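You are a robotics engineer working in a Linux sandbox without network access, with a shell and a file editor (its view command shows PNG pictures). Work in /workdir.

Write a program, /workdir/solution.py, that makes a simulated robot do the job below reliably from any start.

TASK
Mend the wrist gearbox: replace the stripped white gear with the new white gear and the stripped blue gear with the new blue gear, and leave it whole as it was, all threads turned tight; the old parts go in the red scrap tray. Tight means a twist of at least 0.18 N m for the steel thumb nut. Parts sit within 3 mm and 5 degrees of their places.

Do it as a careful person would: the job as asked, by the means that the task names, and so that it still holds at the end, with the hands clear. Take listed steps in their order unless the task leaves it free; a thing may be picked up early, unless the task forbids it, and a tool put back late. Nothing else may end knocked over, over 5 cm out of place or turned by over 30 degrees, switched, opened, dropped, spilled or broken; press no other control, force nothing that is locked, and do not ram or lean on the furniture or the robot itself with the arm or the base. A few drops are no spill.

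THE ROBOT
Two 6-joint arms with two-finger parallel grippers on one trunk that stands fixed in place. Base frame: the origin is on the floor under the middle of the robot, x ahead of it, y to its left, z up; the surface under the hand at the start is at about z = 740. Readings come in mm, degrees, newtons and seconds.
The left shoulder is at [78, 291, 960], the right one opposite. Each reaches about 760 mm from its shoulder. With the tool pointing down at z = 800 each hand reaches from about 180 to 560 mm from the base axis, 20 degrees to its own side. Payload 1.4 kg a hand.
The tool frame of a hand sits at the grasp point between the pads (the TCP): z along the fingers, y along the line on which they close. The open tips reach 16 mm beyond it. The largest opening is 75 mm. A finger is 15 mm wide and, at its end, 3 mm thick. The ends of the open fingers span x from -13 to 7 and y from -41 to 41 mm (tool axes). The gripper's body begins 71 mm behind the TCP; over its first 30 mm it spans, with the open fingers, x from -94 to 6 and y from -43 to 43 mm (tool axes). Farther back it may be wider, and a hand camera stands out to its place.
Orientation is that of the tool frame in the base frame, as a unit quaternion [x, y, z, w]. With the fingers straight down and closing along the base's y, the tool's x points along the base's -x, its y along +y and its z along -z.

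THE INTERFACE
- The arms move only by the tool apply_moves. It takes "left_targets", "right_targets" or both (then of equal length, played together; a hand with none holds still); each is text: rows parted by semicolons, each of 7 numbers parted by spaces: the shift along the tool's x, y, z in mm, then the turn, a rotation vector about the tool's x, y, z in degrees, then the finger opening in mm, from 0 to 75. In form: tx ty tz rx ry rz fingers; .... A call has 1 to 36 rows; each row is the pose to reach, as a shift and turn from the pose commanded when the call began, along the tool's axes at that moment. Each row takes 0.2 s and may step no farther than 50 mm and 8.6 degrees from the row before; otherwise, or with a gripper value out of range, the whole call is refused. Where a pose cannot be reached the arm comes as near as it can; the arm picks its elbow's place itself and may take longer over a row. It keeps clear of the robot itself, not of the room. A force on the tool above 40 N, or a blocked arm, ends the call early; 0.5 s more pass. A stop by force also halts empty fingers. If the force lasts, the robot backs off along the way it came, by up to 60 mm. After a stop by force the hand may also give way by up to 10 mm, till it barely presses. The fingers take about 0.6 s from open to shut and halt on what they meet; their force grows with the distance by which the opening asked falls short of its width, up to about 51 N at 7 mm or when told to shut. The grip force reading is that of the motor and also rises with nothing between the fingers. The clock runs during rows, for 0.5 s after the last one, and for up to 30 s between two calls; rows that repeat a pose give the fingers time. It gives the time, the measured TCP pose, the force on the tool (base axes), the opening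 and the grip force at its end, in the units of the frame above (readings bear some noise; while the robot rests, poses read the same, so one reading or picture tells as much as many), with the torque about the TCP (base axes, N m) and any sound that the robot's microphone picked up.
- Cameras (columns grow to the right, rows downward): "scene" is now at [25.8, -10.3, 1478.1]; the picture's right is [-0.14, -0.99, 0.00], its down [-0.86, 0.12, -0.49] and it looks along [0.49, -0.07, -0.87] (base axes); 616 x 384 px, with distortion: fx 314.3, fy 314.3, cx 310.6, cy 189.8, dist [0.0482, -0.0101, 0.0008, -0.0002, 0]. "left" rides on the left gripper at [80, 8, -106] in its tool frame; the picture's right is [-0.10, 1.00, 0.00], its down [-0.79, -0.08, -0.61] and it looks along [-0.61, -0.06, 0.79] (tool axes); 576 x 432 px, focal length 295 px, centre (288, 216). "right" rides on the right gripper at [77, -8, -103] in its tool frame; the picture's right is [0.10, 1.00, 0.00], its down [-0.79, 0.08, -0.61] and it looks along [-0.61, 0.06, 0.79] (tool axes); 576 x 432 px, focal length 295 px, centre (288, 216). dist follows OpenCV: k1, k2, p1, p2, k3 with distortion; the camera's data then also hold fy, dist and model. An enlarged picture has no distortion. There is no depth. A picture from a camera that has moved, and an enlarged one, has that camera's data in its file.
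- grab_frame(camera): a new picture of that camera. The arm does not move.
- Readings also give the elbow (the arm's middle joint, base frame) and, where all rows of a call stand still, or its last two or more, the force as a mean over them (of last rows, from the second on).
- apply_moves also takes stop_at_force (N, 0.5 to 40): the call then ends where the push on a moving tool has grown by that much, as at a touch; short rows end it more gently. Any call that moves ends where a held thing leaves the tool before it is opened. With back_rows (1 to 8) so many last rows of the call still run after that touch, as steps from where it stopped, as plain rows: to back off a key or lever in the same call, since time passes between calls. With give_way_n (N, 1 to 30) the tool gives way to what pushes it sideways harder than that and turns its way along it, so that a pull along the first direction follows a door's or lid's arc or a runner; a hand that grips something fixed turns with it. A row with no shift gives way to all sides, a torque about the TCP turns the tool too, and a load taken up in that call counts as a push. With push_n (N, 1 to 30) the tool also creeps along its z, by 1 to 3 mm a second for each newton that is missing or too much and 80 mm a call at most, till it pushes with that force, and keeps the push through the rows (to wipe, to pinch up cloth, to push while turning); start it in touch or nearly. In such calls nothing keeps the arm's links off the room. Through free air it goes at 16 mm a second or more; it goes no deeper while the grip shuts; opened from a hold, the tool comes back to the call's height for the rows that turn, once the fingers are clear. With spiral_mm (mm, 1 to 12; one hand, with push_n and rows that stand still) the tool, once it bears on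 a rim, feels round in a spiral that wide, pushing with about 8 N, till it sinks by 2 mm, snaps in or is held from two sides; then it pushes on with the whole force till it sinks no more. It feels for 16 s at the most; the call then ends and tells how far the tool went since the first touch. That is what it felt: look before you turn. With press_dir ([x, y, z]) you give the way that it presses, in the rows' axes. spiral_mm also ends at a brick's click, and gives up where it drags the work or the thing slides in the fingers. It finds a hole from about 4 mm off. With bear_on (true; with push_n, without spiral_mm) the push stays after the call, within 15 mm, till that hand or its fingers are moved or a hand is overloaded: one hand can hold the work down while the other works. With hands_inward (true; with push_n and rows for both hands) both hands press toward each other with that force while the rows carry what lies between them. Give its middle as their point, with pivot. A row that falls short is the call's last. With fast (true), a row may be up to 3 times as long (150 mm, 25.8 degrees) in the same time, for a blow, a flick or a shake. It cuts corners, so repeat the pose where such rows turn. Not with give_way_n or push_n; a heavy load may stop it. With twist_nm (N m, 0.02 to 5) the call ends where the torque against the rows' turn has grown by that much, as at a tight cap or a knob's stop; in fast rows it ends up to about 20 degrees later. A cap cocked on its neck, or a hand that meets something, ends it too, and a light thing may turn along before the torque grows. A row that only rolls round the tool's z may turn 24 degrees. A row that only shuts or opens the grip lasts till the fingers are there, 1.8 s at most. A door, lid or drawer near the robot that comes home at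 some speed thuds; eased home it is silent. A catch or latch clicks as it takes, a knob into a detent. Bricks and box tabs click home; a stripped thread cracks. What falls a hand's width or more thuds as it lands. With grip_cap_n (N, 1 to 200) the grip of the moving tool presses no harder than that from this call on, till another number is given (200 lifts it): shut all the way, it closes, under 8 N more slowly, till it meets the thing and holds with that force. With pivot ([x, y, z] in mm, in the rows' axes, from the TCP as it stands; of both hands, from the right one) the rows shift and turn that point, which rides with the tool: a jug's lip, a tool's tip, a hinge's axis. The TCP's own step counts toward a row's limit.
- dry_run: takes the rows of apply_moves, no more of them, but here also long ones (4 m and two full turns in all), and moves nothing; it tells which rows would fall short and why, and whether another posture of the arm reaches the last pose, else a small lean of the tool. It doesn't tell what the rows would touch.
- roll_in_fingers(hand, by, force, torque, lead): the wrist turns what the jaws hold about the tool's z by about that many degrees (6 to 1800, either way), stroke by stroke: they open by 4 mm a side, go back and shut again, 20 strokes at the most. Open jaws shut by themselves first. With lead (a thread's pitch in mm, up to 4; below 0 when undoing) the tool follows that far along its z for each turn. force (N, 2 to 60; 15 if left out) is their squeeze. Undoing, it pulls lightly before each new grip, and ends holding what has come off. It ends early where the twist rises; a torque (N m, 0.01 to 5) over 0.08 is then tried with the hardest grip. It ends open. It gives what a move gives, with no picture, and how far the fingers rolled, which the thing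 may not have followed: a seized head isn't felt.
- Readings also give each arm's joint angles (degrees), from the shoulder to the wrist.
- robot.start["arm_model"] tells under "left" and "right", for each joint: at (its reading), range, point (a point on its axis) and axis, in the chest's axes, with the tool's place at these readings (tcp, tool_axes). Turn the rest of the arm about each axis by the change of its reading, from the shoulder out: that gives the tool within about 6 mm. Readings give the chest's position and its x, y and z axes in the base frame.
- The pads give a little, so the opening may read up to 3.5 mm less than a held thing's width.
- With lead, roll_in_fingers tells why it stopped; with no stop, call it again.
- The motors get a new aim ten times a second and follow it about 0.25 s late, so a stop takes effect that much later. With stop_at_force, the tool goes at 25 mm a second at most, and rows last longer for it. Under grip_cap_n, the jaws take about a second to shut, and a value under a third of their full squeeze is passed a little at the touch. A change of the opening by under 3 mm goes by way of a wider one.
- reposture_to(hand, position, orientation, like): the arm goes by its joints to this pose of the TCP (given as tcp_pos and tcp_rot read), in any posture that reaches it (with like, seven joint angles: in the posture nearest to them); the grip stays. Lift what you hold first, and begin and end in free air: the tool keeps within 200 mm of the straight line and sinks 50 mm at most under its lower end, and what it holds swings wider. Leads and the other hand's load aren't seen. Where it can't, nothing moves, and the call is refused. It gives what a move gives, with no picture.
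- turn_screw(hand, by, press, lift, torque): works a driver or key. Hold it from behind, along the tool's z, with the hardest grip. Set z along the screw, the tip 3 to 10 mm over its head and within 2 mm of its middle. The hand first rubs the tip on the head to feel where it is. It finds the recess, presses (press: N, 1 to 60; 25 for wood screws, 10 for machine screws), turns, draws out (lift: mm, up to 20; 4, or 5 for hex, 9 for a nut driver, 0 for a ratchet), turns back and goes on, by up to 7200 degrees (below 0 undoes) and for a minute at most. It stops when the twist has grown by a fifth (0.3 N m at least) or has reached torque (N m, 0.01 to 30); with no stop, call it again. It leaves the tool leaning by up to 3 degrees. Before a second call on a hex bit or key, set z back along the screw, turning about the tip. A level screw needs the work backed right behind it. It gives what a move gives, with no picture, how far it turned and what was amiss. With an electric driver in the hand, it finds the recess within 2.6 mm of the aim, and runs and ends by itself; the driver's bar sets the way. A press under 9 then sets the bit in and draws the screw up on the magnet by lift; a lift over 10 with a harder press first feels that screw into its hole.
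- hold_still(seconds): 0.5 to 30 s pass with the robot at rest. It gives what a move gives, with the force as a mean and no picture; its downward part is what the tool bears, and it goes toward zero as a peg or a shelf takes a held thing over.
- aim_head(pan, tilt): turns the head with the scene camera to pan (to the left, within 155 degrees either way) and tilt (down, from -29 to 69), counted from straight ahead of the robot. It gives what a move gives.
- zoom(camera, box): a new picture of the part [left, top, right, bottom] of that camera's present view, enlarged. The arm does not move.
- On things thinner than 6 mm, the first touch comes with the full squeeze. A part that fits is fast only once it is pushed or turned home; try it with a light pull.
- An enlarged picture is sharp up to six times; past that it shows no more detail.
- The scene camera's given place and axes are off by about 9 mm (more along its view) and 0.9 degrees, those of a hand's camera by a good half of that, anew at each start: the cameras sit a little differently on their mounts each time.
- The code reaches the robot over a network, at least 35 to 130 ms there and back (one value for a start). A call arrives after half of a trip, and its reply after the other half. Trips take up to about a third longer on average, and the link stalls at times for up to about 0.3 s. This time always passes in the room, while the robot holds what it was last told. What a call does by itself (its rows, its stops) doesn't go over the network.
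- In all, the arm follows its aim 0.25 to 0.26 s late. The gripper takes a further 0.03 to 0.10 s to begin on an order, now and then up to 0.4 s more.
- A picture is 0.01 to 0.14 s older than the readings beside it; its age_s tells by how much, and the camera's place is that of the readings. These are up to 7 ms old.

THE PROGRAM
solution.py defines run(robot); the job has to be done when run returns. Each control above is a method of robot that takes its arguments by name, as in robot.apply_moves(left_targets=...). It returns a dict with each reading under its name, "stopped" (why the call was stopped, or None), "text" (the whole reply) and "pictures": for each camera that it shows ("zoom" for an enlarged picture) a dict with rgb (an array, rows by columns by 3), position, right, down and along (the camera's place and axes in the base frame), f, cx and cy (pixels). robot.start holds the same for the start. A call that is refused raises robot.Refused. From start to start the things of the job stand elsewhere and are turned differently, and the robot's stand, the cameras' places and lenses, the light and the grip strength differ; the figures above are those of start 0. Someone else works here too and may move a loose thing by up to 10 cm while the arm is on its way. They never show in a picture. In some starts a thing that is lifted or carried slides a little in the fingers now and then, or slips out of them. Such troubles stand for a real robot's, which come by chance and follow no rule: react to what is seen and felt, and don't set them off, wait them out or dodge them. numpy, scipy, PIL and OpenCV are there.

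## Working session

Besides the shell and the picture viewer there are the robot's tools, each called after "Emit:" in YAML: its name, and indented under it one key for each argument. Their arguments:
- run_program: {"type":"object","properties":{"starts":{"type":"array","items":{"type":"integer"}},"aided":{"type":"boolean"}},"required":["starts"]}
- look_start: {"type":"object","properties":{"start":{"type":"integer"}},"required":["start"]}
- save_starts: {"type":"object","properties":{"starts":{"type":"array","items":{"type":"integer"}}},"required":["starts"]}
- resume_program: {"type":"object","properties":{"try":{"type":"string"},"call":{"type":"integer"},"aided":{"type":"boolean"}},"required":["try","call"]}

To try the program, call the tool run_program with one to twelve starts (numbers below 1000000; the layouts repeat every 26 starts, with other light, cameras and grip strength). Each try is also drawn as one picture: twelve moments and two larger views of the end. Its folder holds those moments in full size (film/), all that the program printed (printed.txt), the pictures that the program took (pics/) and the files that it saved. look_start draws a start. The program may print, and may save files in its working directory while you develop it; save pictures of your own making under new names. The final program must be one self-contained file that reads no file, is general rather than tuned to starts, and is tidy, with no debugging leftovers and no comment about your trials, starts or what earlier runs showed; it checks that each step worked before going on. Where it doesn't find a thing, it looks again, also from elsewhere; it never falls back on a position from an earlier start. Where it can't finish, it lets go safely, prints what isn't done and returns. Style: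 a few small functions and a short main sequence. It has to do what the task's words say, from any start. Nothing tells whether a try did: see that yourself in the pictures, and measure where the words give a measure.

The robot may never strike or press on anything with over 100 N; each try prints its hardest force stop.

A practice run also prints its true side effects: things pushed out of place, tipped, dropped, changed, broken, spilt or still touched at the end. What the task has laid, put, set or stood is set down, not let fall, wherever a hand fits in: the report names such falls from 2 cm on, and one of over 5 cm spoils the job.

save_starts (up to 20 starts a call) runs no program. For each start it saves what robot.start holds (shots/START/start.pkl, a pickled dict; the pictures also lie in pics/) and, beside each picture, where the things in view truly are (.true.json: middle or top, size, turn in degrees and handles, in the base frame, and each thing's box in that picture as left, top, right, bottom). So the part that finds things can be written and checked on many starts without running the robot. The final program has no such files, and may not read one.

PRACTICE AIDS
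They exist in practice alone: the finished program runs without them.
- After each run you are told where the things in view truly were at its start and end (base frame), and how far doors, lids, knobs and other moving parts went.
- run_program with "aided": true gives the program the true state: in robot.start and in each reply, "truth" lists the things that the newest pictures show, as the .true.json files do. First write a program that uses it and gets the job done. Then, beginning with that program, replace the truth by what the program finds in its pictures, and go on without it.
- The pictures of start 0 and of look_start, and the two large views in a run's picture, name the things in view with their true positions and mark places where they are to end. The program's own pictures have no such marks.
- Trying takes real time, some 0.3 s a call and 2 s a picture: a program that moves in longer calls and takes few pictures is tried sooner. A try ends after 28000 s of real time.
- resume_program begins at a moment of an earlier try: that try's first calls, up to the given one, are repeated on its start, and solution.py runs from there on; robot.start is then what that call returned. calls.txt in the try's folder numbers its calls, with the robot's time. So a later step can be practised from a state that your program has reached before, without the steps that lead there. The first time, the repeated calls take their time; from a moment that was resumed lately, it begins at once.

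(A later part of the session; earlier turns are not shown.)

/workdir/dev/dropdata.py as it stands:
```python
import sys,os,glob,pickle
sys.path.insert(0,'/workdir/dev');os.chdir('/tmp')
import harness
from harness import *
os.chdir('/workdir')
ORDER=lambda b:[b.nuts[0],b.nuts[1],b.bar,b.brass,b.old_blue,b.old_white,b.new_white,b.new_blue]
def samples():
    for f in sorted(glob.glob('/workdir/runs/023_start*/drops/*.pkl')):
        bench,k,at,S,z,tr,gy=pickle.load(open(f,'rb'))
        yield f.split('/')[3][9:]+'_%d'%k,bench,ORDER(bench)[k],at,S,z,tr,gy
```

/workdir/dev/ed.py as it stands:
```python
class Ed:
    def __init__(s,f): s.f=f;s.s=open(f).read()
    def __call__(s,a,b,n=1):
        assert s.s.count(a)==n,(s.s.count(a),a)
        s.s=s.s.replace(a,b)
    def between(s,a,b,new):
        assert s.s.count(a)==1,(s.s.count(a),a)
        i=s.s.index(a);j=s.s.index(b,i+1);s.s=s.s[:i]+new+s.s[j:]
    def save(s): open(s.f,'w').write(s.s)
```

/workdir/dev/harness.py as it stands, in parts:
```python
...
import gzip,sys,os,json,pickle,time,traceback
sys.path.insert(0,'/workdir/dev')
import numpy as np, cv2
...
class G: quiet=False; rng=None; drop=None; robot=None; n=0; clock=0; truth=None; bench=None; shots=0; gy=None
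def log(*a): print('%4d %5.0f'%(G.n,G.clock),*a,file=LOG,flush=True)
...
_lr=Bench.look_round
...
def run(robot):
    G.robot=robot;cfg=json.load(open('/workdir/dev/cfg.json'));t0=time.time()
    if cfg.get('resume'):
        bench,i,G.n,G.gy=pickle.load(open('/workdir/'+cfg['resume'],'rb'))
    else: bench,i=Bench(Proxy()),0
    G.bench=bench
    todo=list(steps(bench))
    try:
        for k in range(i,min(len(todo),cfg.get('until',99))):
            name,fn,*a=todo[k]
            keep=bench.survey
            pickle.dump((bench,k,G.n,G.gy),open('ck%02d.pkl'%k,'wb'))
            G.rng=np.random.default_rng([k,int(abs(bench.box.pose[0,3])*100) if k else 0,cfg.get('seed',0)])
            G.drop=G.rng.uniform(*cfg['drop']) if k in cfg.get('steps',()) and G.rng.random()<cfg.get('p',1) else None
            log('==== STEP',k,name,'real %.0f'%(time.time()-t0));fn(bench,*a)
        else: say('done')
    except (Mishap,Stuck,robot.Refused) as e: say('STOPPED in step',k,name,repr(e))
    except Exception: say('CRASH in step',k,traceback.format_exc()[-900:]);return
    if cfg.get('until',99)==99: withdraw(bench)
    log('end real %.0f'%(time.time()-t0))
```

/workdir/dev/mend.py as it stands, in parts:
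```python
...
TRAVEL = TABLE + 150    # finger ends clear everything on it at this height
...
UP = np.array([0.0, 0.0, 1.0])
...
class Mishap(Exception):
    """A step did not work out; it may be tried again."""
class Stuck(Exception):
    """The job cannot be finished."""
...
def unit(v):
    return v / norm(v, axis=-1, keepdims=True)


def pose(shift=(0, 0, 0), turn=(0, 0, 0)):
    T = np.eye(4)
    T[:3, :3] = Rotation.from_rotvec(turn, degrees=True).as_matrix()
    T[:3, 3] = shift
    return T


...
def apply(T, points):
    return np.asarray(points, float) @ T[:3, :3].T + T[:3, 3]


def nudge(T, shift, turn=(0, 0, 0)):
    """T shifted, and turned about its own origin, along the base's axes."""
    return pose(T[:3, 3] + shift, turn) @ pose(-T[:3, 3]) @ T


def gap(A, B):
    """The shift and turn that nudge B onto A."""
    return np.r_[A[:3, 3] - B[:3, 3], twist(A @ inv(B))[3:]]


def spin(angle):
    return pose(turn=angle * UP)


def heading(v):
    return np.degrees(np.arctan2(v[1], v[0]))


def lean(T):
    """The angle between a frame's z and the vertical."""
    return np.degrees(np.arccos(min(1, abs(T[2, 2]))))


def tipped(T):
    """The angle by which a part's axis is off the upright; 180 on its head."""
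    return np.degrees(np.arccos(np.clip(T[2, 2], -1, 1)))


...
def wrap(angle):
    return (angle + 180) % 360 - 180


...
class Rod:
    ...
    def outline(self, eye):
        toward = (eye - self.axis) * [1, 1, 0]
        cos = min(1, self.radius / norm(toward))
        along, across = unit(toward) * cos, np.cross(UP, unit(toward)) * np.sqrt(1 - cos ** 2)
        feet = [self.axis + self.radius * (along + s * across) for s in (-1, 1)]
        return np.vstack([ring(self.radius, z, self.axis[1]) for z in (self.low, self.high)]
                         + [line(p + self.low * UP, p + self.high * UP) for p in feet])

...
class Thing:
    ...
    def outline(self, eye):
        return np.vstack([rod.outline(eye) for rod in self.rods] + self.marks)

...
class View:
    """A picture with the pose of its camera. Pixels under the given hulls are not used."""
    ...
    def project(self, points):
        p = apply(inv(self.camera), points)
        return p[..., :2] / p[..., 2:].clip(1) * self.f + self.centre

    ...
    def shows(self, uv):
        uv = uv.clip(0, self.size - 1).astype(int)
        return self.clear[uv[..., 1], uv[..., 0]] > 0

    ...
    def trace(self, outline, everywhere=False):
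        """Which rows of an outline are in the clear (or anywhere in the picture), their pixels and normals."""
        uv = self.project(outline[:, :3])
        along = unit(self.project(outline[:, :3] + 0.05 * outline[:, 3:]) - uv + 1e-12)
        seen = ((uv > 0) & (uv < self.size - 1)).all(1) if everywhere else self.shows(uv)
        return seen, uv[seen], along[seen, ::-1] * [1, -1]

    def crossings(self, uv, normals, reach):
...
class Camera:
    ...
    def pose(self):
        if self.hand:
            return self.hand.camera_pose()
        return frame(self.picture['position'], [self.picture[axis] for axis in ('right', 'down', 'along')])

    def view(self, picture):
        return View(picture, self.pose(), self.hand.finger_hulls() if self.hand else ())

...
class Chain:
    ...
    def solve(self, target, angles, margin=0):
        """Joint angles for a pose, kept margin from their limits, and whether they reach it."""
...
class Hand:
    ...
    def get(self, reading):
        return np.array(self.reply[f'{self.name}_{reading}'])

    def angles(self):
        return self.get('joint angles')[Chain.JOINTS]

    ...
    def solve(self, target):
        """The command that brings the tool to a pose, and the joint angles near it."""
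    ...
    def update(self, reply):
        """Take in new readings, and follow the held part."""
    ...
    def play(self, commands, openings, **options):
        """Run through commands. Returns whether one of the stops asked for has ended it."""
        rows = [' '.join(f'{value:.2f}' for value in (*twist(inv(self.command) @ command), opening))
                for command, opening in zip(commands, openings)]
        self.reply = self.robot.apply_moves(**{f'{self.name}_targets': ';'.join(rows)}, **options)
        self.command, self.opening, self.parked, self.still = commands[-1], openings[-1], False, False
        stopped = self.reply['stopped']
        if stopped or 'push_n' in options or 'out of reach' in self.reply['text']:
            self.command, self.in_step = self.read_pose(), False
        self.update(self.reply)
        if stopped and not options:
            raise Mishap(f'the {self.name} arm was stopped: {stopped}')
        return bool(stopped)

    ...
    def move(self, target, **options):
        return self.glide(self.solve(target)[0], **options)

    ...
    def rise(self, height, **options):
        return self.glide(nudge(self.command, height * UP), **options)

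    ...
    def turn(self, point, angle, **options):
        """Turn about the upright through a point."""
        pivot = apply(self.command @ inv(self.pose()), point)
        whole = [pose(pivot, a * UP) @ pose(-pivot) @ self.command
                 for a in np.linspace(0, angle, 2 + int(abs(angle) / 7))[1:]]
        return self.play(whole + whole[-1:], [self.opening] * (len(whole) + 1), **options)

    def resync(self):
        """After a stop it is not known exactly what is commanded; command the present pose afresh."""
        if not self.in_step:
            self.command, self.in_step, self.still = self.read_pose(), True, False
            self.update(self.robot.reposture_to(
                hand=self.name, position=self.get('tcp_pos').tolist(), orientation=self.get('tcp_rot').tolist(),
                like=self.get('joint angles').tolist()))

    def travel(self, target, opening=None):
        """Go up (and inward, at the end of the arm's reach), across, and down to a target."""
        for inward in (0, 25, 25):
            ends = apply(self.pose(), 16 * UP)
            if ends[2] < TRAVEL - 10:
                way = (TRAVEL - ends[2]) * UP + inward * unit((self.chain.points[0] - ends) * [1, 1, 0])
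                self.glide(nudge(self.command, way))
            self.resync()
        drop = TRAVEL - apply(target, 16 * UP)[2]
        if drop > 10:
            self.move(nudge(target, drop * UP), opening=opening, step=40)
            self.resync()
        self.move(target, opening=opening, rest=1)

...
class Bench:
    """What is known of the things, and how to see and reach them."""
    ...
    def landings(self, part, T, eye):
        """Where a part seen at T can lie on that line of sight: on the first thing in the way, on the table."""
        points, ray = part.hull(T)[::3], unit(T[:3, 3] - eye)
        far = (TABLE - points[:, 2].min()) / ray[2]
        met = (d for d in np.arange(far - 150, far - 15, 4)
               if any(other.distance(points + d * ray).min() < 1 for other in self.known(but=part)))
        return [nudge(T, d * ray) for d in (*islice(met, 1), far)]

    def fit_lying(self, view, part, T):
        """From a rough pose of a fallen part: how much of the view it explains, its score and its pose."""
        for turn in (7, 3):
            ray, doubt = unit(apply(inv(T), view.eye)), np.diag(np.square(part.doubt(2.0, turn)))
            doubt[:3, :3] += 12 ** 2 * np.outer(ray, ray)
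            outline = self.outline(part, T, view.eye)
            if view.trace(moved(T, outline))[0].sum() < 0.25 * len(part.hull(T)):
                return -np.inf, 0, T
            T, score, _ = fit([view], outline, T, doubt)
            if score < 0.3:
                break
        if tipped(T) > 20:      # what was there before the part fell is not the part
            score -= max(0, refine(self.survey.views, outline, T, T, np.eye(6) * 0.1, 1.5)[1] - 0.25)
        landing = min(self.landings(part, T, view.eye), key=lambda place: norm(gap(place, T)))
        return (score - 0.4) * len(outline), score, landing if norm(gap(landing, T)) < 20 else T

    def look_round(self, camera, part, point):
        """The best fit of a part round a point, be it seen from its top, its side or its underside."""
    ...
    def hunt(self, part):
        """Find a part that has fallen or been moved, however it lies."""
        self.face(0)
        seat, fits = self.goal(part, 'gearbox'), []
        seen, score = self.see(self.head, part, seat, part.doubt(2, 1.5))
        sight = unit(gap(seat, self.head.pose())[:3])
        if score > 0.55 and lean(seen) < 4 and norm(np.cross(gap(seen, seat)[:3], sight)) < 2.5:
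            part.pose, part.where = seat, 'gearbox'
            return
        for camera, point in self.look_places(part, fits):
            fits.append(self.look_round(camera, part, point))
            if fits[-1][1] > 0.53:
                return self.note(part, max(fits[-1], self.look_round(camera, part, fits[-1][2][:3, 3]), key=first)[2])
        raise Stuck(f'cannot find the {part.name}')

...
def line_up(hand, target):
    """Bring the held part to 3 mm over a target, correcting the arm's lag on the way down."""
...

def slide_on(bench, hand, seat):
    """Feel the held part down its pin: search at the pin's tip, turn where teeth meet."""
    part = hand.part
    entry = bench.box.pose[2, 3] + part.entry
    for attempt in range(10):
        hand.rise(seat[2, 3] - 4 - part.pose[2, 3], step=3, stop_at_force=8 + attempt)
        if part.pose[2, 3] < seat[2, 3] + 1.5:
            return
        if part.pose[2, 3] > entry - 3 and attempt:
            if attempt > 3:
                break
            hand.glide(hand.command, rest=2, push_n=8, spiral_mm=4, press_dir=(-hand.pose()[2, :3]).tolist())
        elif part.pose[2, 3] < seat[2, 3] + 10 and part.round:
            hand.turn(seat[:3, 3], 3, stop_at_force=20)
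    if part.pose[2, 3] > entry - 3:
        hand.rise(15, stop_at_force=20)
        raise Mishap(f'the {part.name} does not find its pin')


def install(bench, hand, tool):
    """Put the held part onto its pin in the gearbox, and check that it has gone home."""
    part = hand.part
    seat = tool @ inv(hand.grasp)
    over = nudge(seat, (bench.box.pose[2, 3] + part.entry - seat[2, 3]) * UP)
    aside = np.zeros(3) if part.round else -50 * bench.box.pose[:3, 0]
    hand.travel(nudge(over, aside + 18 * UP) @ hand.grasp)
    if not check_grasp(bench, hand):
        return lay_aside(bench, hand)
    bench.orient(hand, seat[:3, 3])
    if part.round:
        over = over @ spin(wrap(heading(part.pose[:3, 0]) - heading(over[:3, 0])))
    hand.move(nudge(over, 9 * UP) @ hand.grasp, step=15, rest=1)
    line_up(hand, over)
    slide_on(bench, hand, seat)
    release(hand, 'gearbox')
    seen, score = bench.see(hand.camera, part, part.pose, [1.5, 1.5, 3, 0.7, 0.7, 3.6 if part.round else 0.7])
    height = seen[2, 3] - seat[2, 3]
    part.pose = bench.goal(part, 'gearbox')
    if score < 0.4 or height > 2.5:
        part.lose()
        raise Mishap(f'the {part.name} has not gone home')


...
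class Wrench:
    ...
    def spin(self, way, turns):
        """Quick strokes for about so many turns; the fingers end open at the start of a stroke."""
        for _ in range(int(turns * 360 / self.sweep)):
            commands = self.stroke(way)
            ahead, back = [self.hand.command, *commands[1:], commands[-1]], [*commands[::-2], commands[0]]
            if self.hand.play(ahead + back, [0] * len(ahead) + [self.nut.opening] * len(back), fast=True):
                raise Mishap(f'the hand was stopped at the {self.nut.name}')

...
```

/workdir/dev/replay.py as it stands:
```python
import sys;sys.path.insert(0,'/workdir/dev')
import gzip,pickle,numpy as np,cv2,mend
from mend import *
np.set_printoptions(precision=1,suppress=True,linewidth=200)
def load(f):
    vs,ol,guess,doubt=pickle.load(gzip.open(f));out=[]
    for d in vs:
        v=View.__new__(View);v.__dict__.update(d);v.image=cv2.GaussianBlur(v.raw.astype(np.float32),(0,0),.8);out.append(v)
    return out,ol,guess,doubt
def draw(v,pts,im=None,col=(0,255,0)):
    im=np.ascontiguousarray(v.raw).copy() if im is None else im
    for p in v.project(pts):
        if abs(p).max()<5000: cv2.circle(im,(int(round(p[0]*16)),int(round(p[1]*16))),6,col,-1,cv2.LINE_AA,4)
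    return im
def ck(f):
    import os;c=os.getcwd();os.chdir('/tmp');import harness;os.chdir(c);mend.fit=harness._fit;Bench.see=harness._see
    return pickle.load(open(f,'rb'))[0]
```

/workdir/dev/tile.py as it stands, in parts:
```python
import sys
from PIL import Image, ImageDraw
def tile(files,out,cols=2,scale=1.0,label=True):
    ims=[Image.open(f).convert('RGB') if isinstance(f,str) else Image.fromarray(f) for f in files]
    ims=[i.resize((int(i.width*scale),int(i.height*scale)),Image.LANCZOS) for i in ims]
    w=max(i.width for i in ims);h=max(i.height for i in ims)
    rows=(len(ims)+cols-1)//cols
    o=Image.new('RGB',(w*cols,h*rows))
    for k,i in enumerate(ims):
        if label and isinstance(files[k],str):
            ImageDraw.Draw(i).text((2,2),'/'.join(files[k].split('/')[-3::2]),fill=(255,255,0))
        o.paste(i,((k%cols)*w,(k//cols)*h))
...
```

```bash
cd /workdir && cat > dev/exp.py <<'E'
from mend import *
import mend
def capture(H):
    def slide(bench,hand,seat):
        part=hand.part;over=nudge(seat,(bench.box.pose[2,3]+part.entry-seat[2,3])*UP)
        over=over@spin(wrap(heading(part.pose[:3,0])-heading(over[:3,0])))
        for off in [(0,0),(1,0),(0,1),(-1,0),(0,-1),(-1,-1),(-1,1),(1,1),(1,-1),(2,0),(0,2),(-2,0),(0,-2),(0,0),(-3,0),(-2,-2),(-2,2),(0,0)]:
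            line_up(hand,nudge(over,(*off,0)))
            a=gap(part.pose,over)[:3]
            t=[t['centre'] for t in hand.robot.grab_frame(camera=hand.name)['truth'] if 'nut' in t['name'] and t['centre'][2]>840]
            hand.rise(seat[2,3]-4-part.pose[2,3],step=3,stop_at_force=8)
            b=gap(part.pose,over)[:3];c=''
            if b[2]>-3:
                hand.rise(seat[2,3]-4-part.pose[2,3],step=3,stop_at_force=13);c=gap(part.pose,over)[:3]
            H.log('CAP',off,'hover',a,t,'end',b,c)
            hand.rise(over[2,3]+12-part.pose[2,3],step=4,stop_at_force=25);hand.resync()
            hand.move(nudge(over,9*UP)@hand.grasp,step=15,rest=1)
        raise Stuck('experiment over')
    mend.slide_on=slide
E
python3 - <<'E'
import sys;sys.path.insert(0,'/workdir/dev')
from ed import Ed
rep=Ed('/workdir/dev/harness.py')
rep("    G.bench=bench\n","    G.bench=bench\n    if cfg.get('exp'):\n        import exp;getattr(exp,cfg['exp'])(sys.modules[__name__])\n")
rep.save()
E
echo '{"resume":"runs/025_start19/ck14.pkl","until":15,"exp":"capture"}' > dev/cfg.json; sed -n 536,539p runs/025_start19/calls.txt | cut -c1-150
```

```text
536 952.1 s zoom
537 952.5 s zoom
538 955.4 s apply_moves
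539 959.3 s apply_moves
```

Emit:
resume_program:
  try: "025_start19"
  call: 537
  aided: true

```text
start 19: the program ran to its end; ended at 1149 s after 193 calls; force stops 0; side effects: gear nut1 is still touched; picture: runs/026_start19/film.png
truly, at the start (base frame, mm): white gear middle [421.0, 277.0, 759.0], turned 98.0 degrees; blue gear middle [599.0, -116.0, 755.0], turned -165.0 degrees; brass gear middle [490.0, -82.0, 809.0], turned -90.0 degrees; bearing bar middle [490.0, -50.0, 824.0], turned -90.0 degrees; steel thumb nut middle [490.0, 38.0, 835.0], turned -90.0 degrees; steel thumb nut middle [490.0, -138.0, 835.0], turned -90.0 degrees; stripped white gear middle [490.0, -19.0, 800.0], turned -90.0 degrees; stripped blue gear middle [490.0, -50.0, 804.0], turned -90.0 degrees; red scrap tray top [490.0, -340.0, 744.0], turned -90.0 degrees; red scrap tray middle [490.0, -340.0, 754.0], turned -90.0 degrees
truly, at the end (base frame, mm): white gear middle [490.0, -19.0, 800.0], turned 80.0 degrees; blue gear middle [490.0, -50.0, 804.0], turned 176.0 degrees; brass gear middle [490.0, -82.0, 809.0], turned -79.0 degrees; bearing bar middle [490.0, -50.0, 824.0], turned -90.0 degrees; steel thumb nut middle [490.0, 38.0, 835.0], turned -61.0 degrees; steel thumb nut middle [490.0, -138.0, 856.0], turned 37.0 degrees; stripped white gear middle [491.0, -370.0, 763.0], turned -103.0 degrees; stripped blue gear middle [492.0, -310.0, 759.0], turned -107.0 degrees; red scrap tray top [490.0, -340.0, 744.0], turned -90.0 degrees; red scrap tray middle [490.0, -340.0, 754.0], turned -90.0 degrees; leaflet middle [780.0, -2.0, 873.0], turned -89.0 degrees
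730 STOPPED in step 14 screw the right thumb nut on Stuck('experiment over')
```

```bash
cd /workdir && grep -E "CAP|see|orient" runs/026_start19/log.txt | cut -c1-200
```

```text
 543   964 see right right thumb nut 0.74 [340.1  16.5 740.7] lean [ 0.  -0.6] d [-0.5 -4.5  0.7  0.  -0.6  0. ] est-true [-1.4  0.3  1.2]
 552   975 see right right thumb nut 0.69 [ 491.1 -124.4  859.5] lean [-0.3 -0.2] d [ 0.  -3.   0.5 -0.1 -0.1 -0. ] est-true [-1.2 -0.5 -1. ]
 554   975 orient right 0.64 d [ 0.6  0.7  1.3  0.2 -0.1 -0.2] off [ 0.7 16.   0.5 -0.3  0.1  0.1]
 567   988 CAP (0, 0) hover [ 0.5 -0.1  3. ] [[491.0, -138.0, 850.0]] end [0.4 0.2 0.6] [ 0.7 -0.3  0.4]
 577   998 CAP (1, 0) hover [ 0.9 -0.2  1.7] [[492.0, -137.0, 848.0]] end [ 0.1 -0.6  0.6] [ 0.9 -0.1  0.3]
 586  1007 CAP (0, 1) hover [-0.1  0.9  2.8] [[491.0, -136.0, 850.0]] end [-0.5  0.7  0.6] [-0.1  0.4  0.5]
 597  1017 CAP (-1, 0) hover [-1.4 -1.2  2.4] [[489.0, -138.0, 849.0]] end [-0.9 -0.1 -6.2] 
 605  1025 CAP (0, -1) hover [-0.4 -1.   2.4] [[490.0, -139.0, 849.0]] end [-0.8 -0.8 -6.7] 
 615  1035 CAP (-1, -1) hover [-1.5 -1.1  2.3] [[489.0, -139.0, 849.0]] end [-1.  -0.2 -6.1] 
 625  1046 CAP (-1, 1) hover [-0.7  0.9  3.2] [[490.0, -137.0, 850.0]] end [-1.3  0.5 -6.2] 
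 635  1056 CAP (1, 1) hover [1.1 1.4 2.5] [[492.0, -136.0, 850.0]] end [1.  1.6 0.2] [ 0.7  0.9 -0.2]
 645  1065 CAP (1, -1) hover [ 0.9 -0.7  2.6] [[491.0, -139.0, 850.0]] end [-0.5 -1.3 -6.1] 
 654  1074 CAP (2, 0) hover [ 1.8 -0.1  3. ] [[492.0, -137.0, 850.0]] end [ 1.9 -0.3  0.2] [ 1.8 -0.3 -0.1]
 663  1083 CAP (0, 2) hover [-0.4  1.9  2.5] [[491.0, -137.0, 850.0]] end [-0.5  2.1 -0.1] [-0.2  1.9 -0. ]
 672  1092 CAP (-2, 0) hover [-2.2 -0.3  3.8] [[488.0, -137.0, 851.0]] end [-1.7  0.  -0.1] [-1.5  1.  -0.2]
 681  1101 CAP (0, -2) hover [ 0.2 -2.1  3.5] [[491.0, -140.0, 851.0]] end [-0.4 -2.3  0.2] [-0.2 -2.5  0.1]
 689  1108 CAP (0, 0) hover [-0.4 -0.3  3.8] [[491.0, -139.0, 851.0]] end [-1.1 -0.2 -5.8] 
 699  1118 CAP (-3, 0) hover [-2.9 -0.1  2.9] [[488.0, -138.0, 850.0]] end [-2.9 -0.1  0.2] [-3.1 -0.1 -0.1]
 710  1129 CAP (-2, -2) hover [-2.3 -1.8  2.3] [[488.0, -139.0, 849.0]] end [-2.8 -1.6  0.1] [-2.7 -1.9  0.1]
 719  1138 CAP (-2, 2) hover [-1.6  2.3  3.1] [[489.0, -136.0, 851.0]] end [-1.3  2.5  0.1] [-1.2  2.5  0.1]
 727  1145 CAP (0, 0) hover [-0.4 -0.2  2.5] [[490.0, -137.0, 850.0]] end [-0.9 -0.6 -5.9] 
```

```bash
cd /workdir && for r in 022_start57 022_start6 022_start68; do grep -B4 -A3 "push_n" runs/$r/log.txt | cut -c1-235; echo; done
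```

```text
 269   493 < line_up new blue gear to seat [  -0.2   -0.4   41.     0.2    0.1 -126.4]
 269   493 > slide_on left
 270   494   . l app 15 27 -1 36 0 -0 -0 0 {'stop_at_force': 8} => [ 485.2 -152.2  875.2] o 11.2 F [-3.  4. -2.] Mz 0.0 e35 stopped in row 3 (left hand)
 271   496   . l app 15 27 -1 35 -0 -0 0 0 {'stop_at_force': 9} => [ 484.5 -151.8  871.4] o 11.2 F [-2.  3. -1.] Mz -0.06 e36 stopped in row 3 (left hand)
 272   515   . l app 3 0 0 -0 0 0 -0 0 {'push_n': 8} => [ 485.1 -151.4  832.4] o 11.1 F [ 0. -1. 10.] Mz 0.02 e45 the left tool went since the first touch: [0.1, 0.0, -0.3]
 273   516   . l app 1 1 -0 1 -0 0 0 0 {'stop_at_force': 10} => [ 484.6 -151.6  831.9] o 11.1 F [-1.  1. 12.] Mz -0.02 e46 
 273   516 < slide_on new blue gear to seat [   0.3   -0.1   -3.3    0.2   -0.3 -126.8]
 273   516 > release left gearbox

 298   547 < line_up brass gear to seat [-0.5  0.1 32.2 -0.1  0.1 18.8]
 298   547 > slide_on right
 299   548   . r app 13 15 0 33 0 0 0 0 {'stop_at_force': 8} => [484.5  18.1 856.6] o 23.1 F [3. 1. 1.] Mz -0.01 e60 stopped in row 4 (right hand)
 300   550   . r app 11 13 1 30 -0 0 -0 0 {'stop_at_force': 9} => [483.6  17.4 856. ] o 23.1 F [-5. -3.  0.] Mz 0.01 e59 stopped in row 3 (right hand)
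 301   554   . r app 3 0 0 0 0 -0 0 0 {'push_n': 8} => [487.1  19.5 826.2] o 23.1 F [1. 0. 0.] Mz 0.01 e63 the right tool went since the first touch: [3.2, 1.9, -30.0] stopped in row 3 (right hand): it sank and bears again, or is held 
 302   555   . r app 1 1 0 2 -0 -0 -0 0 {'stop_at_force': 10} => [487.2  19.3 825.7] o 23.1 F [ 1. -0.  4.] Mz 0.01 e63 
 302   555 < slide_on brass gear to seat [ 4.1  1.2 -2.   0.3 -0.4 18.6]
 302   555 > release right gearbox
--
 331   594 < line_up bearing bar to seat [-1.6  0.7 20.5  0.   0.1 -0.1]
 331   594 > slide_on left
 332   595   . l app 9 9 1 23 0 -0 -0 0 {'stop_at_force': 8} => [490.1  58.5 857.3] o 29.2 F [-6.  3. -2.] Mz 0.02 e57 stopped in row 3 (left hand)
 333   596   . l app 9 9 1 22 0 -0 -0 0 {'stop_at_force': 9} => [489.8  58.1 857.1] o 29.2 F [-3.  2.  1.] Mz -0.03 e57 stopped in row 3 (left hand)
 334   603   . l app 3 0 0 0 0 -0 -0 0 {'push_n': 8} => [491.9  59.2 837. ] o 29.2 F [ 1. -1.  3.] Mz -0.01 e60 the left tool went since the first touch: [1.8, 1.3, -20.0] stopped in row 3 (left hand): it sank and bears again, or is he
 335   604   . l app 2 1 0 4 0 -0 0 0 {'stop_at_force': 10} => [491.7  59.4 836.1] o 29.2 F [-1.  1.  6.] Mz 0.01 e61 
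 335   604 < slide_on bearing bar to seat [-0.1  1.4 -1.1 -0.6 -0.3 -0.2]
 335   604 > release left gearbox

 305   545 < line_up new blue gear to seat [ -0.5  -0.1  40.7   0.2   0.1 -86. ]
 305   545 > slide_on left
 306   546   . l app 15 30 1 33 0 -0 -0 0 {'stop_at_force': 8} => [ 481.7 -152.2  874.3] o 11.9 F [-1.  0. -1.] Mz 0.0 e43 stopped in row 2 (left hand)
 307   547   . l app 15 29 1 33 0 -0 0 0 {'stop_at_force': 9} => [ 481.7 -152.3  874.1] o 11.9 F [-2.  1. -1.] Mz -0.01 e44 stopped in row 2 (left hand)
 308   567   . l app 3 0 0 0 -0 0 -0 0 {'push_n': 8} => [ 482.7 -152.1  831.4] o 11.7 F [-2. -2. 10.] Mz 0.02 e50 the left tool went since the first touch: [0.3, 0.0, -0.3]
 309   568   . l app 1 1 0 1 0 0 -0 0 {'stop_at_force': 10} => [ 482.6 -152.4  832.9] o 11.7 F [-0. -1.  4.] Mz -0.03 e50 stopped in row 1 (left hand)
 309   568 < slide_on new blue gear to seat [  0.7   1.1  -1.5   1.4  -0.  -86. ]
 309   568 > release left gearbox
```

```bash
cd /workdir && cat dev/regress.py; cat /tmp/s.py; cat dev/offhunt.py; python3 -c "
import pickle
s=pickle.load(open('shots/0/start.pkl','rb'));print(s['arm_model']['left']['range'])"; ls runs/025*/ov/*.hunt.gz | wc -l
```

```text
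import sys,glob,re,time;sys.path.insert(0,'/workdir/dev')
from replay import *
import mend_v2 as old
for d in sys.argv[1:]:
    kinds={}
    for l in open(d+'/log.txt'):
        w=l.split()
        if len(w)>4 and w[2] in('see','orient','mount'): kinds[int(w[0])]=re.sub(r' \d.*','',' '.join(w[2:8])).replace('left','hand').replace('right','hand').replace('stripped ','').replace('new ','')
    for f in sorted(glob.glob(d+'/ov/*.pkl.gz')):
        n=int(f[-11:-7]);vs,ol,g,db=load(f)
        A,a,_=old.fit(vs,ol,g,db);B,b,_=mend.fit(vs,ol,g,db);e=gap(A,B)
        print('%s|%s|%d|%.2f|%.2f|%.1f|%.1f'%(kinds.get(n,'?'),d[-7:],n,a,b,norm(e[:3]),norm(e[3:5])),flush=True)
import numpy as np,collections
D=collections.defaultdict(list)
for f in('/tmp/r0','/tmp/r1'):
    for l in open(f):
        k,d,n,*v=l.strip().split('|');v=list(map(float,v));D[k].append(v)
        if v[2]>1.5 or v[3]>1.5 or v[1]<.45: print(l.strip())
for k in sorted(D):
    a=np.array(D[k]);print('%-34s %3d old %.2f %.2f new %.2f %.2f'%(k,len(a),a[:,0].min(),np.median(a[:,0]),a[:,1].min(),np.median(a[:,1])))
import sys;sys.path.insert(0,'/workdir/dev')
from dropdata import *
import replay,copy
mend.fit=harness._fit;Bench.see=harness._see
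def fresh():
    return [thumb_nut('',88),thumb_nut('',-88),bearing_bar(),gear('',(0,0,0),(-31.5,59),12,8,9.5)]+[gear('',(0,0,0),s,6.6,17,g) for s,g in (((0,50),18.5),((31.5,41),23),((31.5,41),23),((0,50),18.5))]
def refresh(b):
    for old,new in zip(ORDER(b),fresh()):
        old.__dict__.update({k:v for k,v in new.__dict__.items() if k not in('name','pose','where','tint')})
if __name__=='__main__':
    L=[];_fl=Bench.fit_lying;Bench.fit_lying=lambda *a:L.append(_fl(*a)) or L[-1]
    for i,(n,b,p,at,S,z,tr,gy) in enumerate(samples()):
        if i%2!=int(sys.argv[1]): continue
        refresh(b);G.truth,G.gy,G.bench=tr,gy,b
        b.head.zoom=lambda *a:copy.deepcopy(z)
        name=p.name.replace('new ','').replace('left ','steel ').replace('right ','steel ')
        if n in('10_0','18_3','8_5','11_1'):
            for dx,dy in ((0,0),(60,70),(60,-70),(-40,0)):
                L.clear();_,s,T=b.look_round(p,at*[1,1,0]+(dx,dy,TABLE+30));print(n,'FALSE?',p.name,' '.join('%d:%.2f/%d'%(max(-999,e),s,tipped(T)) for e,s,T in sorted(L,key=first)[::-1][:4]),T[:3,3] if s else '')
        if n=='18_2': p=b.nuts[1];name='steel thumb nut'
        if n=='11_1': b.new_white.pose=None
        for t in tr:
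            if t['name']!=name or 'centre' not in t: continue
            c=apply(b.box.pose,np.array(t['centre'])-(490,gy,740))
            if any(norm(o.pose[:3,3]-c)<12 for o in b.known(but=p)) or not z.shows(z.project(c)+[[0,25],[0,-25],[25,0],[-25,0]]).all(): continue
            ray=unit(c-z.eye);point=c+ray*(TABLE+30-c[2])/ray[2]+(22,-25,0)
            t0=time.time();L.clear();_,s,T=b.look_round(p,point)
            if T is None: print(n,p.name,'none');continue
            top=max([p.height]+[r.high for r in p.rods])
            print(n,p.name,'%.1fs %.2f tip %d/%d'%(time.time()-t0,s,tipped(T),t['tilt']),apply(T,top/2*UP)-c,' '.join('%d:%.2f/%d'%(max(-999,e),s,tipped(T)) for e,s,T in sorted(L,key=first)[::-1][:6]),len(L),flush=True)
            im=replay.draw(z,apply(T,b.outline(p,T,z.eye)[:,:3]))[...,::-1].copy();u,v=z.project(T[:3,3]).astype(int);im=cv2.copyMakeBorder(im,200,200,200,200,0)[v+100:v+300,u+100:u+300].copy()
            cv2.putText(im,n+' %.2f'%s,(4,16),0,.5,(0,255,255),1);cv2.imwrite('/tmp/h_%s_%d.png'%(n,c[1]),im)
[[-148.0, 173.0], [-88.0, 118.0], [0.0, 0.0], [2.0, 175.0], [-88.0, 88.0], [2.0, 178.0], [-118.0, 118.0]]
36
```

```bash
cd /workdir && cp dev/mend.py dev/mend_v3.py && PYTHONPATH=dev python3 - <<'E'
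from ed import Ed
rep=Ed('dev/mend.py')
rep('''        along = unit(self.project(outline[:, :3] + 0.05 * outline[:, 3:]) - uv + 1e-12)
        seen = ((uv > 0) & (uv < self.size - 1)).all(1) if everywhere else self.shows(uv)
''','''        along = unit(self.project(outline[:, :3] + 0.05 * outline[:, 3:]) - uv + 1e-12)
        seen = ((uv > 0) & (uv < self.size - 1)).all(1) if everywhere else self.shows(uv)
        seen &= abs((unit(outline[:, :3] - self.eye) * outline[:, 3:]).sum(1)) < 0.95       # not end on
''')
rep('''        landing = min(self.landings(part, T, view.eye), key=lambda place: norm(gap(place, T)))
        return (score - 0.4) * len(outline), score, landing if norm(gap(landing, T)) < 20 else T
''','''        landing = min(self.landings(part, T, view.eye), key=lambda place: norm(gap(place, T)))
        score, T = (score, landing) if norm(gap(landing, T)) < 20 else (score - 0.15, T)
        return (score - 0.4) * len(outline), score, T
''')
rep("if score > 0.55 and lean(seen) < 4","if score > 0.42 and lean(seen) < 4")
rep('''        drop = TRAVEL - apply(target, 16 * UP)[2]
        if drop > 10:
            self.move(nudge(target, drop * UP), opening=opening, step=40)
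''','''        drop = max(0, TRAVEL - apply(target, 16 * UP)[2])
        over = nudge(target, drop * UP)
        if abs(self.solve(over)[1] - self.angles())[-1] > 130:      # the wrist may have to go the long way round
            halfway = nudge(self.pose(), *np.split(gap(over, self.pose()) / 2, 2))
            self.move(min(halfway, nudge(halfway, 0 * UP, 180 * UP), key=lambda T: abs(self.solve(T)[1][-1])), step=40)
        if drop > 10:
            self.move(over, opening=opening, step=40)
''')
rep.between('def slide_on(bench, hand, seat):','def install(','''def slide_on(bench, hand, seat):
    """Feel the held part down its pin, turning it where teeth meet; whether it gets past the pin's tip."""
    part = hand.part
    for force in (8, 11, 14, 12, 12, 13, 14, 15, 16, 17):
        hand.rise(seat[2, 3] - 4 - part.pose[2, 3], step=3, stop_at_force=force)
        if part.pose[2, 3] < seat[2, 3] + 1.5:
            break
        if part.pose[2, 3] > bench.box.pose[2, 3] + part.entry - 3:
            if force >= 14:
                return False
        elif part.pose[2, 3] < seat[2, 3] + 10 and part.round:
            hand.turn(seat[:3, 3], 3, stop_at_force=20)
    return norm(gap(part.pose, seat)[:2]) < 5


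def find_pin(bench, hand, over, seat):
    """Slide the held part on from over its pin; where it rests on the tip, try a little to each side."""
    for offset in [0 * UP] + [apply(spin(angle), (1.3, 0, 0)) for angle in (180, 60, 300, 0, 120, 240)]:
        line_up(hand, nudge(over, offset))
        if slide_on(bench, hand, seat):
            return
        hand.rise(over[2, 3] + 9 - hand.part.pose[2, 3], step=4, stop_at_force=20)
    raise Mishap(f'the {hand.part.name} does not find its pin')


''')
rep('''    line_up(hand, over)
    slide_on(bench, hand, seat)
''','''    find_pin(bench, hand, over, seat)
''')
rep("        if stopped or 'push_n' in options or 'out of reach' in self.reply['text']:","        if stopped or 'out of reach' in self.reply['text']:")
rep.save()
E
grep -n "def slide_on" -B3 -A3 dev/mend.py | head; grep -n "def install" -B4 dev/mend.py
cat > dev/offhunt2.py <<'E'
"""Re-run the saved look_round calls."""
import sys,glob,gzip,pickle,time,copy,re;sys.path.insert(0,'/workdir/dev')
import os;os.chdir('/tmp')
import harness,mend
from mend import *
mend.fit=harness._fit;Bench.see=harness._see
for i,f in enumerate(sorted(glob.glob('/workdir/runs/'+sys.argv[2]+'/ov/*.hunt.gz'))):
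    if i%2!=int(sys.argv[1]): continue
    b,cam,name,point,vd=pickle.load(gzip.open(f));n=int(f[-12:-8])
    v=View.__new__(View);v.__dict__.update(vd);v.image=cv2.GaussianBlur(v.raw.astype(np.float32),(0,0),.8)
    class C: zoom=lambda *a:copy.deepcopy(v)
    p=next(p for p in b.parts if p.name==name)
    old=[l for l in open(f[:-15]+'log.txt') if 'look_round' in l and int(l.split()[0])==n][0]
    t0=time.time();e,s,T=harness._lr(b,C(),p,point)
    print(f[-23:-8],name,'%.0fs new %.2f'%(time.time()-t0,s),*((T[:3,3],'tip %d'%tipped(T)) if s else ()),'| old',re.sub(r'.*\ds ','',old.strip()),flush=True)
E
(OMP_NUM_THREADS=1 python3 dev/offhunt2.py 0 '025*' > /tmp/o0 2>&1 & OMP_NUM_THREADS=1 python3 dev/offhunt2.py 1 '025*' >/tmp/o1 2>&1; wait); sort /tmp/o0 /tmp/o1 | cut -c1-200
```

```text
1217-        hand.glide(nudge(hand.command, way[:3], way[3:]), rest=1)
1218-
1219-
1220:def slide_on(bench, hand, seat):
1221-    """Feel the held part down its pin, turning it where teeth meet; whether it gets past the pin's tip."""
1222-    part = hand.part
1223-    for force in (8, 11, 14, 12, 12, 13, 14, 15, 16, 17):
1241-        hand.rise(over[2, 3] + 9 - hand.part.pose[2, 3], step=4, stop_at_force=20)
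1242-    raise Mishap(f'the {hand.part.name} does not find its pin')
1243-
1244-
1245:def install(bench, hand, tool):
    print(f[-23:-8],name,'%.0fs new %.2f'%(time.time()-t0,s),*((T[:3,3],'tip %d'%tipped(T)) if s else ()),'| old',re.sub(r'.*\ds ','',old.strip()),flush=True)
    print(f[-23:-8],name,'%.0fs new %.2f'%(time.time()-t0,s),*((T[:3,3],'tip %d'%tipped(T)) if s else ()),'| old',re.sub(r'.*\ds ','',old.strip()),flush=True)
    ~~~~~^^^^^^^^^^^^^^^^^^^^^^^^^^^^^^^^^^^^^^^^^^^^^^^^^^^^^^^^^^^^^^^^^^^^^^^^^^^^^^^^^^^^^^^^^^^^^^^^^^^^^^^^^^^^^^^^^^^^^^^^^^^^^^^^^^^^^^^^^^^^^^^^^^^^^
    ~~~~~^^^^^^^^^^^^^^^^^^^^^^^^^^^^^^^^^^^^^^^^^^^^^^^^^^^^^^^^^^^^^^^^^^^^^^^^^^^^^^^^^^^^^^^^^^^^^^^^^^^^^^^^^^^^^^^^^^^^^^^^^^^^^^^^^^^^^^^^^^^^^^^^^^^^^
  File "/workdir/dev/offhunt2.py", line 15, in <module>
  File "/workdir/dev/offhunt2.py", line 15, in <module>
Traceback (most recent call last):
Traceback (most recent call last):
TypeError: say() got an unexpected keyword argument 'flush'
TypeError: say() got an unexpected keyword argument 'flush'
```

```bash
cd /workdir && sed -i 's/^from mend import \*/from mend import *\nfrom builtins import print/' dev/offhunt2.py; (OMP_NUM_THREADS=1 python3 dev/offhunt2.py 0 '025*' > /tmp/o0 2>&1 & OMP_NUM_THREADS=1 python3 dev/offhunt2.py 1 '025*' >/tmp/o1 2>&1; wait); sort /tmp/o0 /tmp/o1 | cut -c1-200
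```

```text
start12/ov/0142 right thumb nut 13s new 0.74 [ 380.8 -132.4  740.4] tip 3 | old 0.74 [ 380.8 -132.4  740.4] tip 3 est-true [-1.4  0.2  0.9]
start12/ov/0143 right thumb nut 12s new 0.72 [ 380.6 -132.2  740.3] tip 2 | old 0.72 [ 380.6 -132.2  740.3] tip 2 est-true [-1.5  0.3  0.8]
start12/ov/0297 new blue gear 4s new 0.78 [642.2 294.7 740.3] tip 0 | old 0.78 [642.2 294.7 740.3] tip 0 est-true [ 1.4  0.6 -0.2]
start12/ov/0298 new blue gear 6s new 0.77 [642.3 294.7 740.3] tip 0 | old 0.77 [642.3 294.7 740.3] tip 0 est-true [ 1.5  0.6 -0.2]
start12/ov/0348 brass gear 11s new 0.78 [410.8  36.1 740.2] tip 0 | old 0.78 [410.8  36.1 740.2] tip 0 est-true [-1.5 -0.2  0.2]
start12/ov/0349 brass gear 9s new 0.78 [410.8  36.1 740.2] tip 0 | old 0.78 [410.8  36.1 740.2] tip 0 est-true [-1.6 -0.2  0.2]
start12/ov/0396 bearing bar 2s new 0.91 [320.4 -22.4 741. ] tip 1 | old 0.91 [320.4 -22.4 741. ] tip 1 est-true [-2.5  0.5  1. ]
start12/ov/0397 bearing bar 2s new 0.91 [320.5 -22.4 740.7] tip 1 | old 0.91 [320.5 -22.4 740.7] tip 1 est-true [-2.4  0.4  0.7]
start13/ov/0142 right thumb nut 13s new 0.74 [383.1 -44.3 740.3] tip 2 | old 0.74 [383.1 -44.3 740.3] tip 2 est-true [-2.7 -0.9  0.8]
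start13/ov/0143 right thumb nut 11s new 0.73 [383.2 -44.4 740.3] tip 2 | old 0.73 [383.2 -44.4 740.3] tip 2 est-true [-2.7 -0.9  0.8]
start13/ov/0163 bearing bar 5s new 0.40 [496.7  52.6 714.3] tip 20 | old 0.55 [496.7  52.6 714.3] tip 20 est-true [  -2.4   11.  -105.9]
start13/ov/0164 bearing bar 4s new 0.37 [488.7  43.  771.5] tip 18 | old 0.52 [488.7  43.  771.5] tip 18 est-true [-10.4   1.9 -48.7]
start19/ov/0303 new blue gear 7s new 0.75 [ 602.2 -101.4  740.3] tip 0 | old 0.75 [ 602.2 -101.4  740.3] tip 0 est-true [ 1.2 -0.4 -0.2]
start19/ov/0304 new blue gear 4s new 0.75 [ 602.  -101.3  740.3] tip 0 | old 0.75 [ 602.  -101.3  740.3] tip 0 est-true [ 1.  -0.3 -0.2]
start19/ov/0351 brass gear 11s new 0.65 [395.9  54.1 740.3] tip 0 | old 0.65 [395.9  54.1 740.3] tip 0 est-true [-1.2  1.5  0.3]
start19/ov/0352 brass gear 2s new 0.66 [396.1  54.2 740.3] tip 0 | old 0.66 [396.1  54.2 740.3] tip 0 est-true [-1.   1.6  0.3]
start19/ov/0368 brass gear 8s new 0.69 [382.1  78.4 740.3] tip 0 | old 0.69 [382.1  78.4 740.3] tip 0 est-true [-1.8  1.8  0.3]
start19/ov/0369 brass gear 4s new 0.68 [382.2  78.3 740.4] tip 0 | old 0.68 [382.2  78.3 740.4] tip 0 est-true [-1.8  1.7  0.4]
start19/ov/0413 bearing bar 3s new 0.81 [ 311.7 -123.1  740.7] tip 0 | old 0.81 [ 311.7 -123.1  740.7] tip 0 est-true [-2.5 -1.2  0.7]
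start19/ov/0414 bearing bar 3s new 0.81 [ 311.7 -123.1  740.5] tip 0 | old 0.81 [ 311.7 -123.1  740.5] tip 0 est-true [-2.5 -1.1  0.5]
start19/ov/0580 right thumb nut 11s new 0.47 [ 479.6 -118.4  841.1] tip 78 | old 0.42 [ 540.4 -136.7  751.7] tip 77 est-true [  49.  -199.5  -81.8]
start19/ov/0584 right thumb nut 14s new 0.42 [ 481.5 -119.2  837.8] tip 78 | old 0.61 [ 543.2 -136.8  751.6] tip 78 est-true [  51.9 -199.6  -81.8]
start19/ov/0585 right thumb nut 10s new 0.44 [ 479.2 -118.5  841.1] tip 78 | old 0.62 [ 542.9 -136.7  751.7] tip 78 est-true [  51.6 -199.5  -81.8]
start19/ov/0595 right thumb nut 11s new 0.49 [ 482.2 -119.3  837.8] tip 78 | old 0.58 [ 543.  -136.8  751.7] tip 78 est-true [  51.7 -199.6  -81.8]
start19/ov/0596 right thumb nut 11s new 0.42 [ 476.7 -118.6  843.6] tip 54 | old 0.61 [ 543.3 -136.8  751.7] tip 78 est-true [  52.  -199.5  -81.8]
start19/ov/0606 right thumb nut 10s new 0.44 [ 479.6 -118.7  841.1] tip 78 | old 0.44 [ 540.5 -136.8  751.7] tip 78 est-true [  49.1 -199.6  -81.8]
start19/ov/0607 right thumb nut 18s new 0.38 [ 518.8 -251.9  777.1] tip 107 | old 0.41 [ 533.1 -259.5  757. ] tip 109 est-true [  41.  -307.8  -80.6]
start19/ov/0619 right thumb nut 19s new 0.37 [ 451.1 -261.5  744. ] tip 33 | old 0.41 [ 451.  -261.5  744. ] tip 33 est-true [ -44.7 -314.4  -84.7]
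start19/ov/0626 right thumb nut 16s new 0.44 [793.9 -14.8 741.2] tip 9 | old 0.48 [749.1 -16.9 808.9] tip 136 est-true [  80.5 -157.3   56.5]
start19/ov/0628 right thumb nut 13s new 0.43 [474.5  55.8 845.8] tip 19 | old 0.43 [474.5  55.8 845.8] tip 19 est-true [-13.3  -0.1  17.9]
start19/ov/0632 right thumb nut 19s new 0.46 [795.4 -14.5 742.1] tip 17 | old 0.46 [795.4 -14.5 742.1] tip 17 est-true [ 129.6 -156.7    2.3]
start19/ov/0634 right thumb nut 22s new 0.42 [483.9  80.9 740.6] tip 4 | old 0.42 [483.9  80.9 740.6] tip 4 est-true [ -5.9  25.2 -86.9]
start19/ov/0636 right thumb nut 15s new 0.49 [665.7 141.9 743.7] tip 31 | old 0.48 [666.1 142.3 745.1] tip 42 est-true [-1.6  1.   3.6]
start19/ov/0651 right thumb nut 12s new 0.66 [665.7 144.2 755.1] tip 179 | old 0.66 [652.1 141.  770.9] tip 178 est-true [-10.7   0.   16.4]
start19/ov/0652 right thumb nut 13s new 0.67 [665.6 144.2 755.2] tip 178 | old 0.67 [665.6 144.2 755.2] tip 178 est-true [2.9 2.9 0.7]
start19/ov/0678 right thumb nut 18s new 0.40 [429.3  33.6 756.7] tip 107 | old 0.68 [417.2  13.1 753. ] tip 89 est-true [-1.3  1.   0. ]
```

```bash
cd /workdir && python3 dev/tile.py /tmp/a.png 2 1.3 runs/025_start19/ov/0678.jpg /tmp/ov/0000.jpg runs/025_start19/ov/0671.jpg runs/025_start19/ov/0683.jpg
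```

```text
(no output)
```

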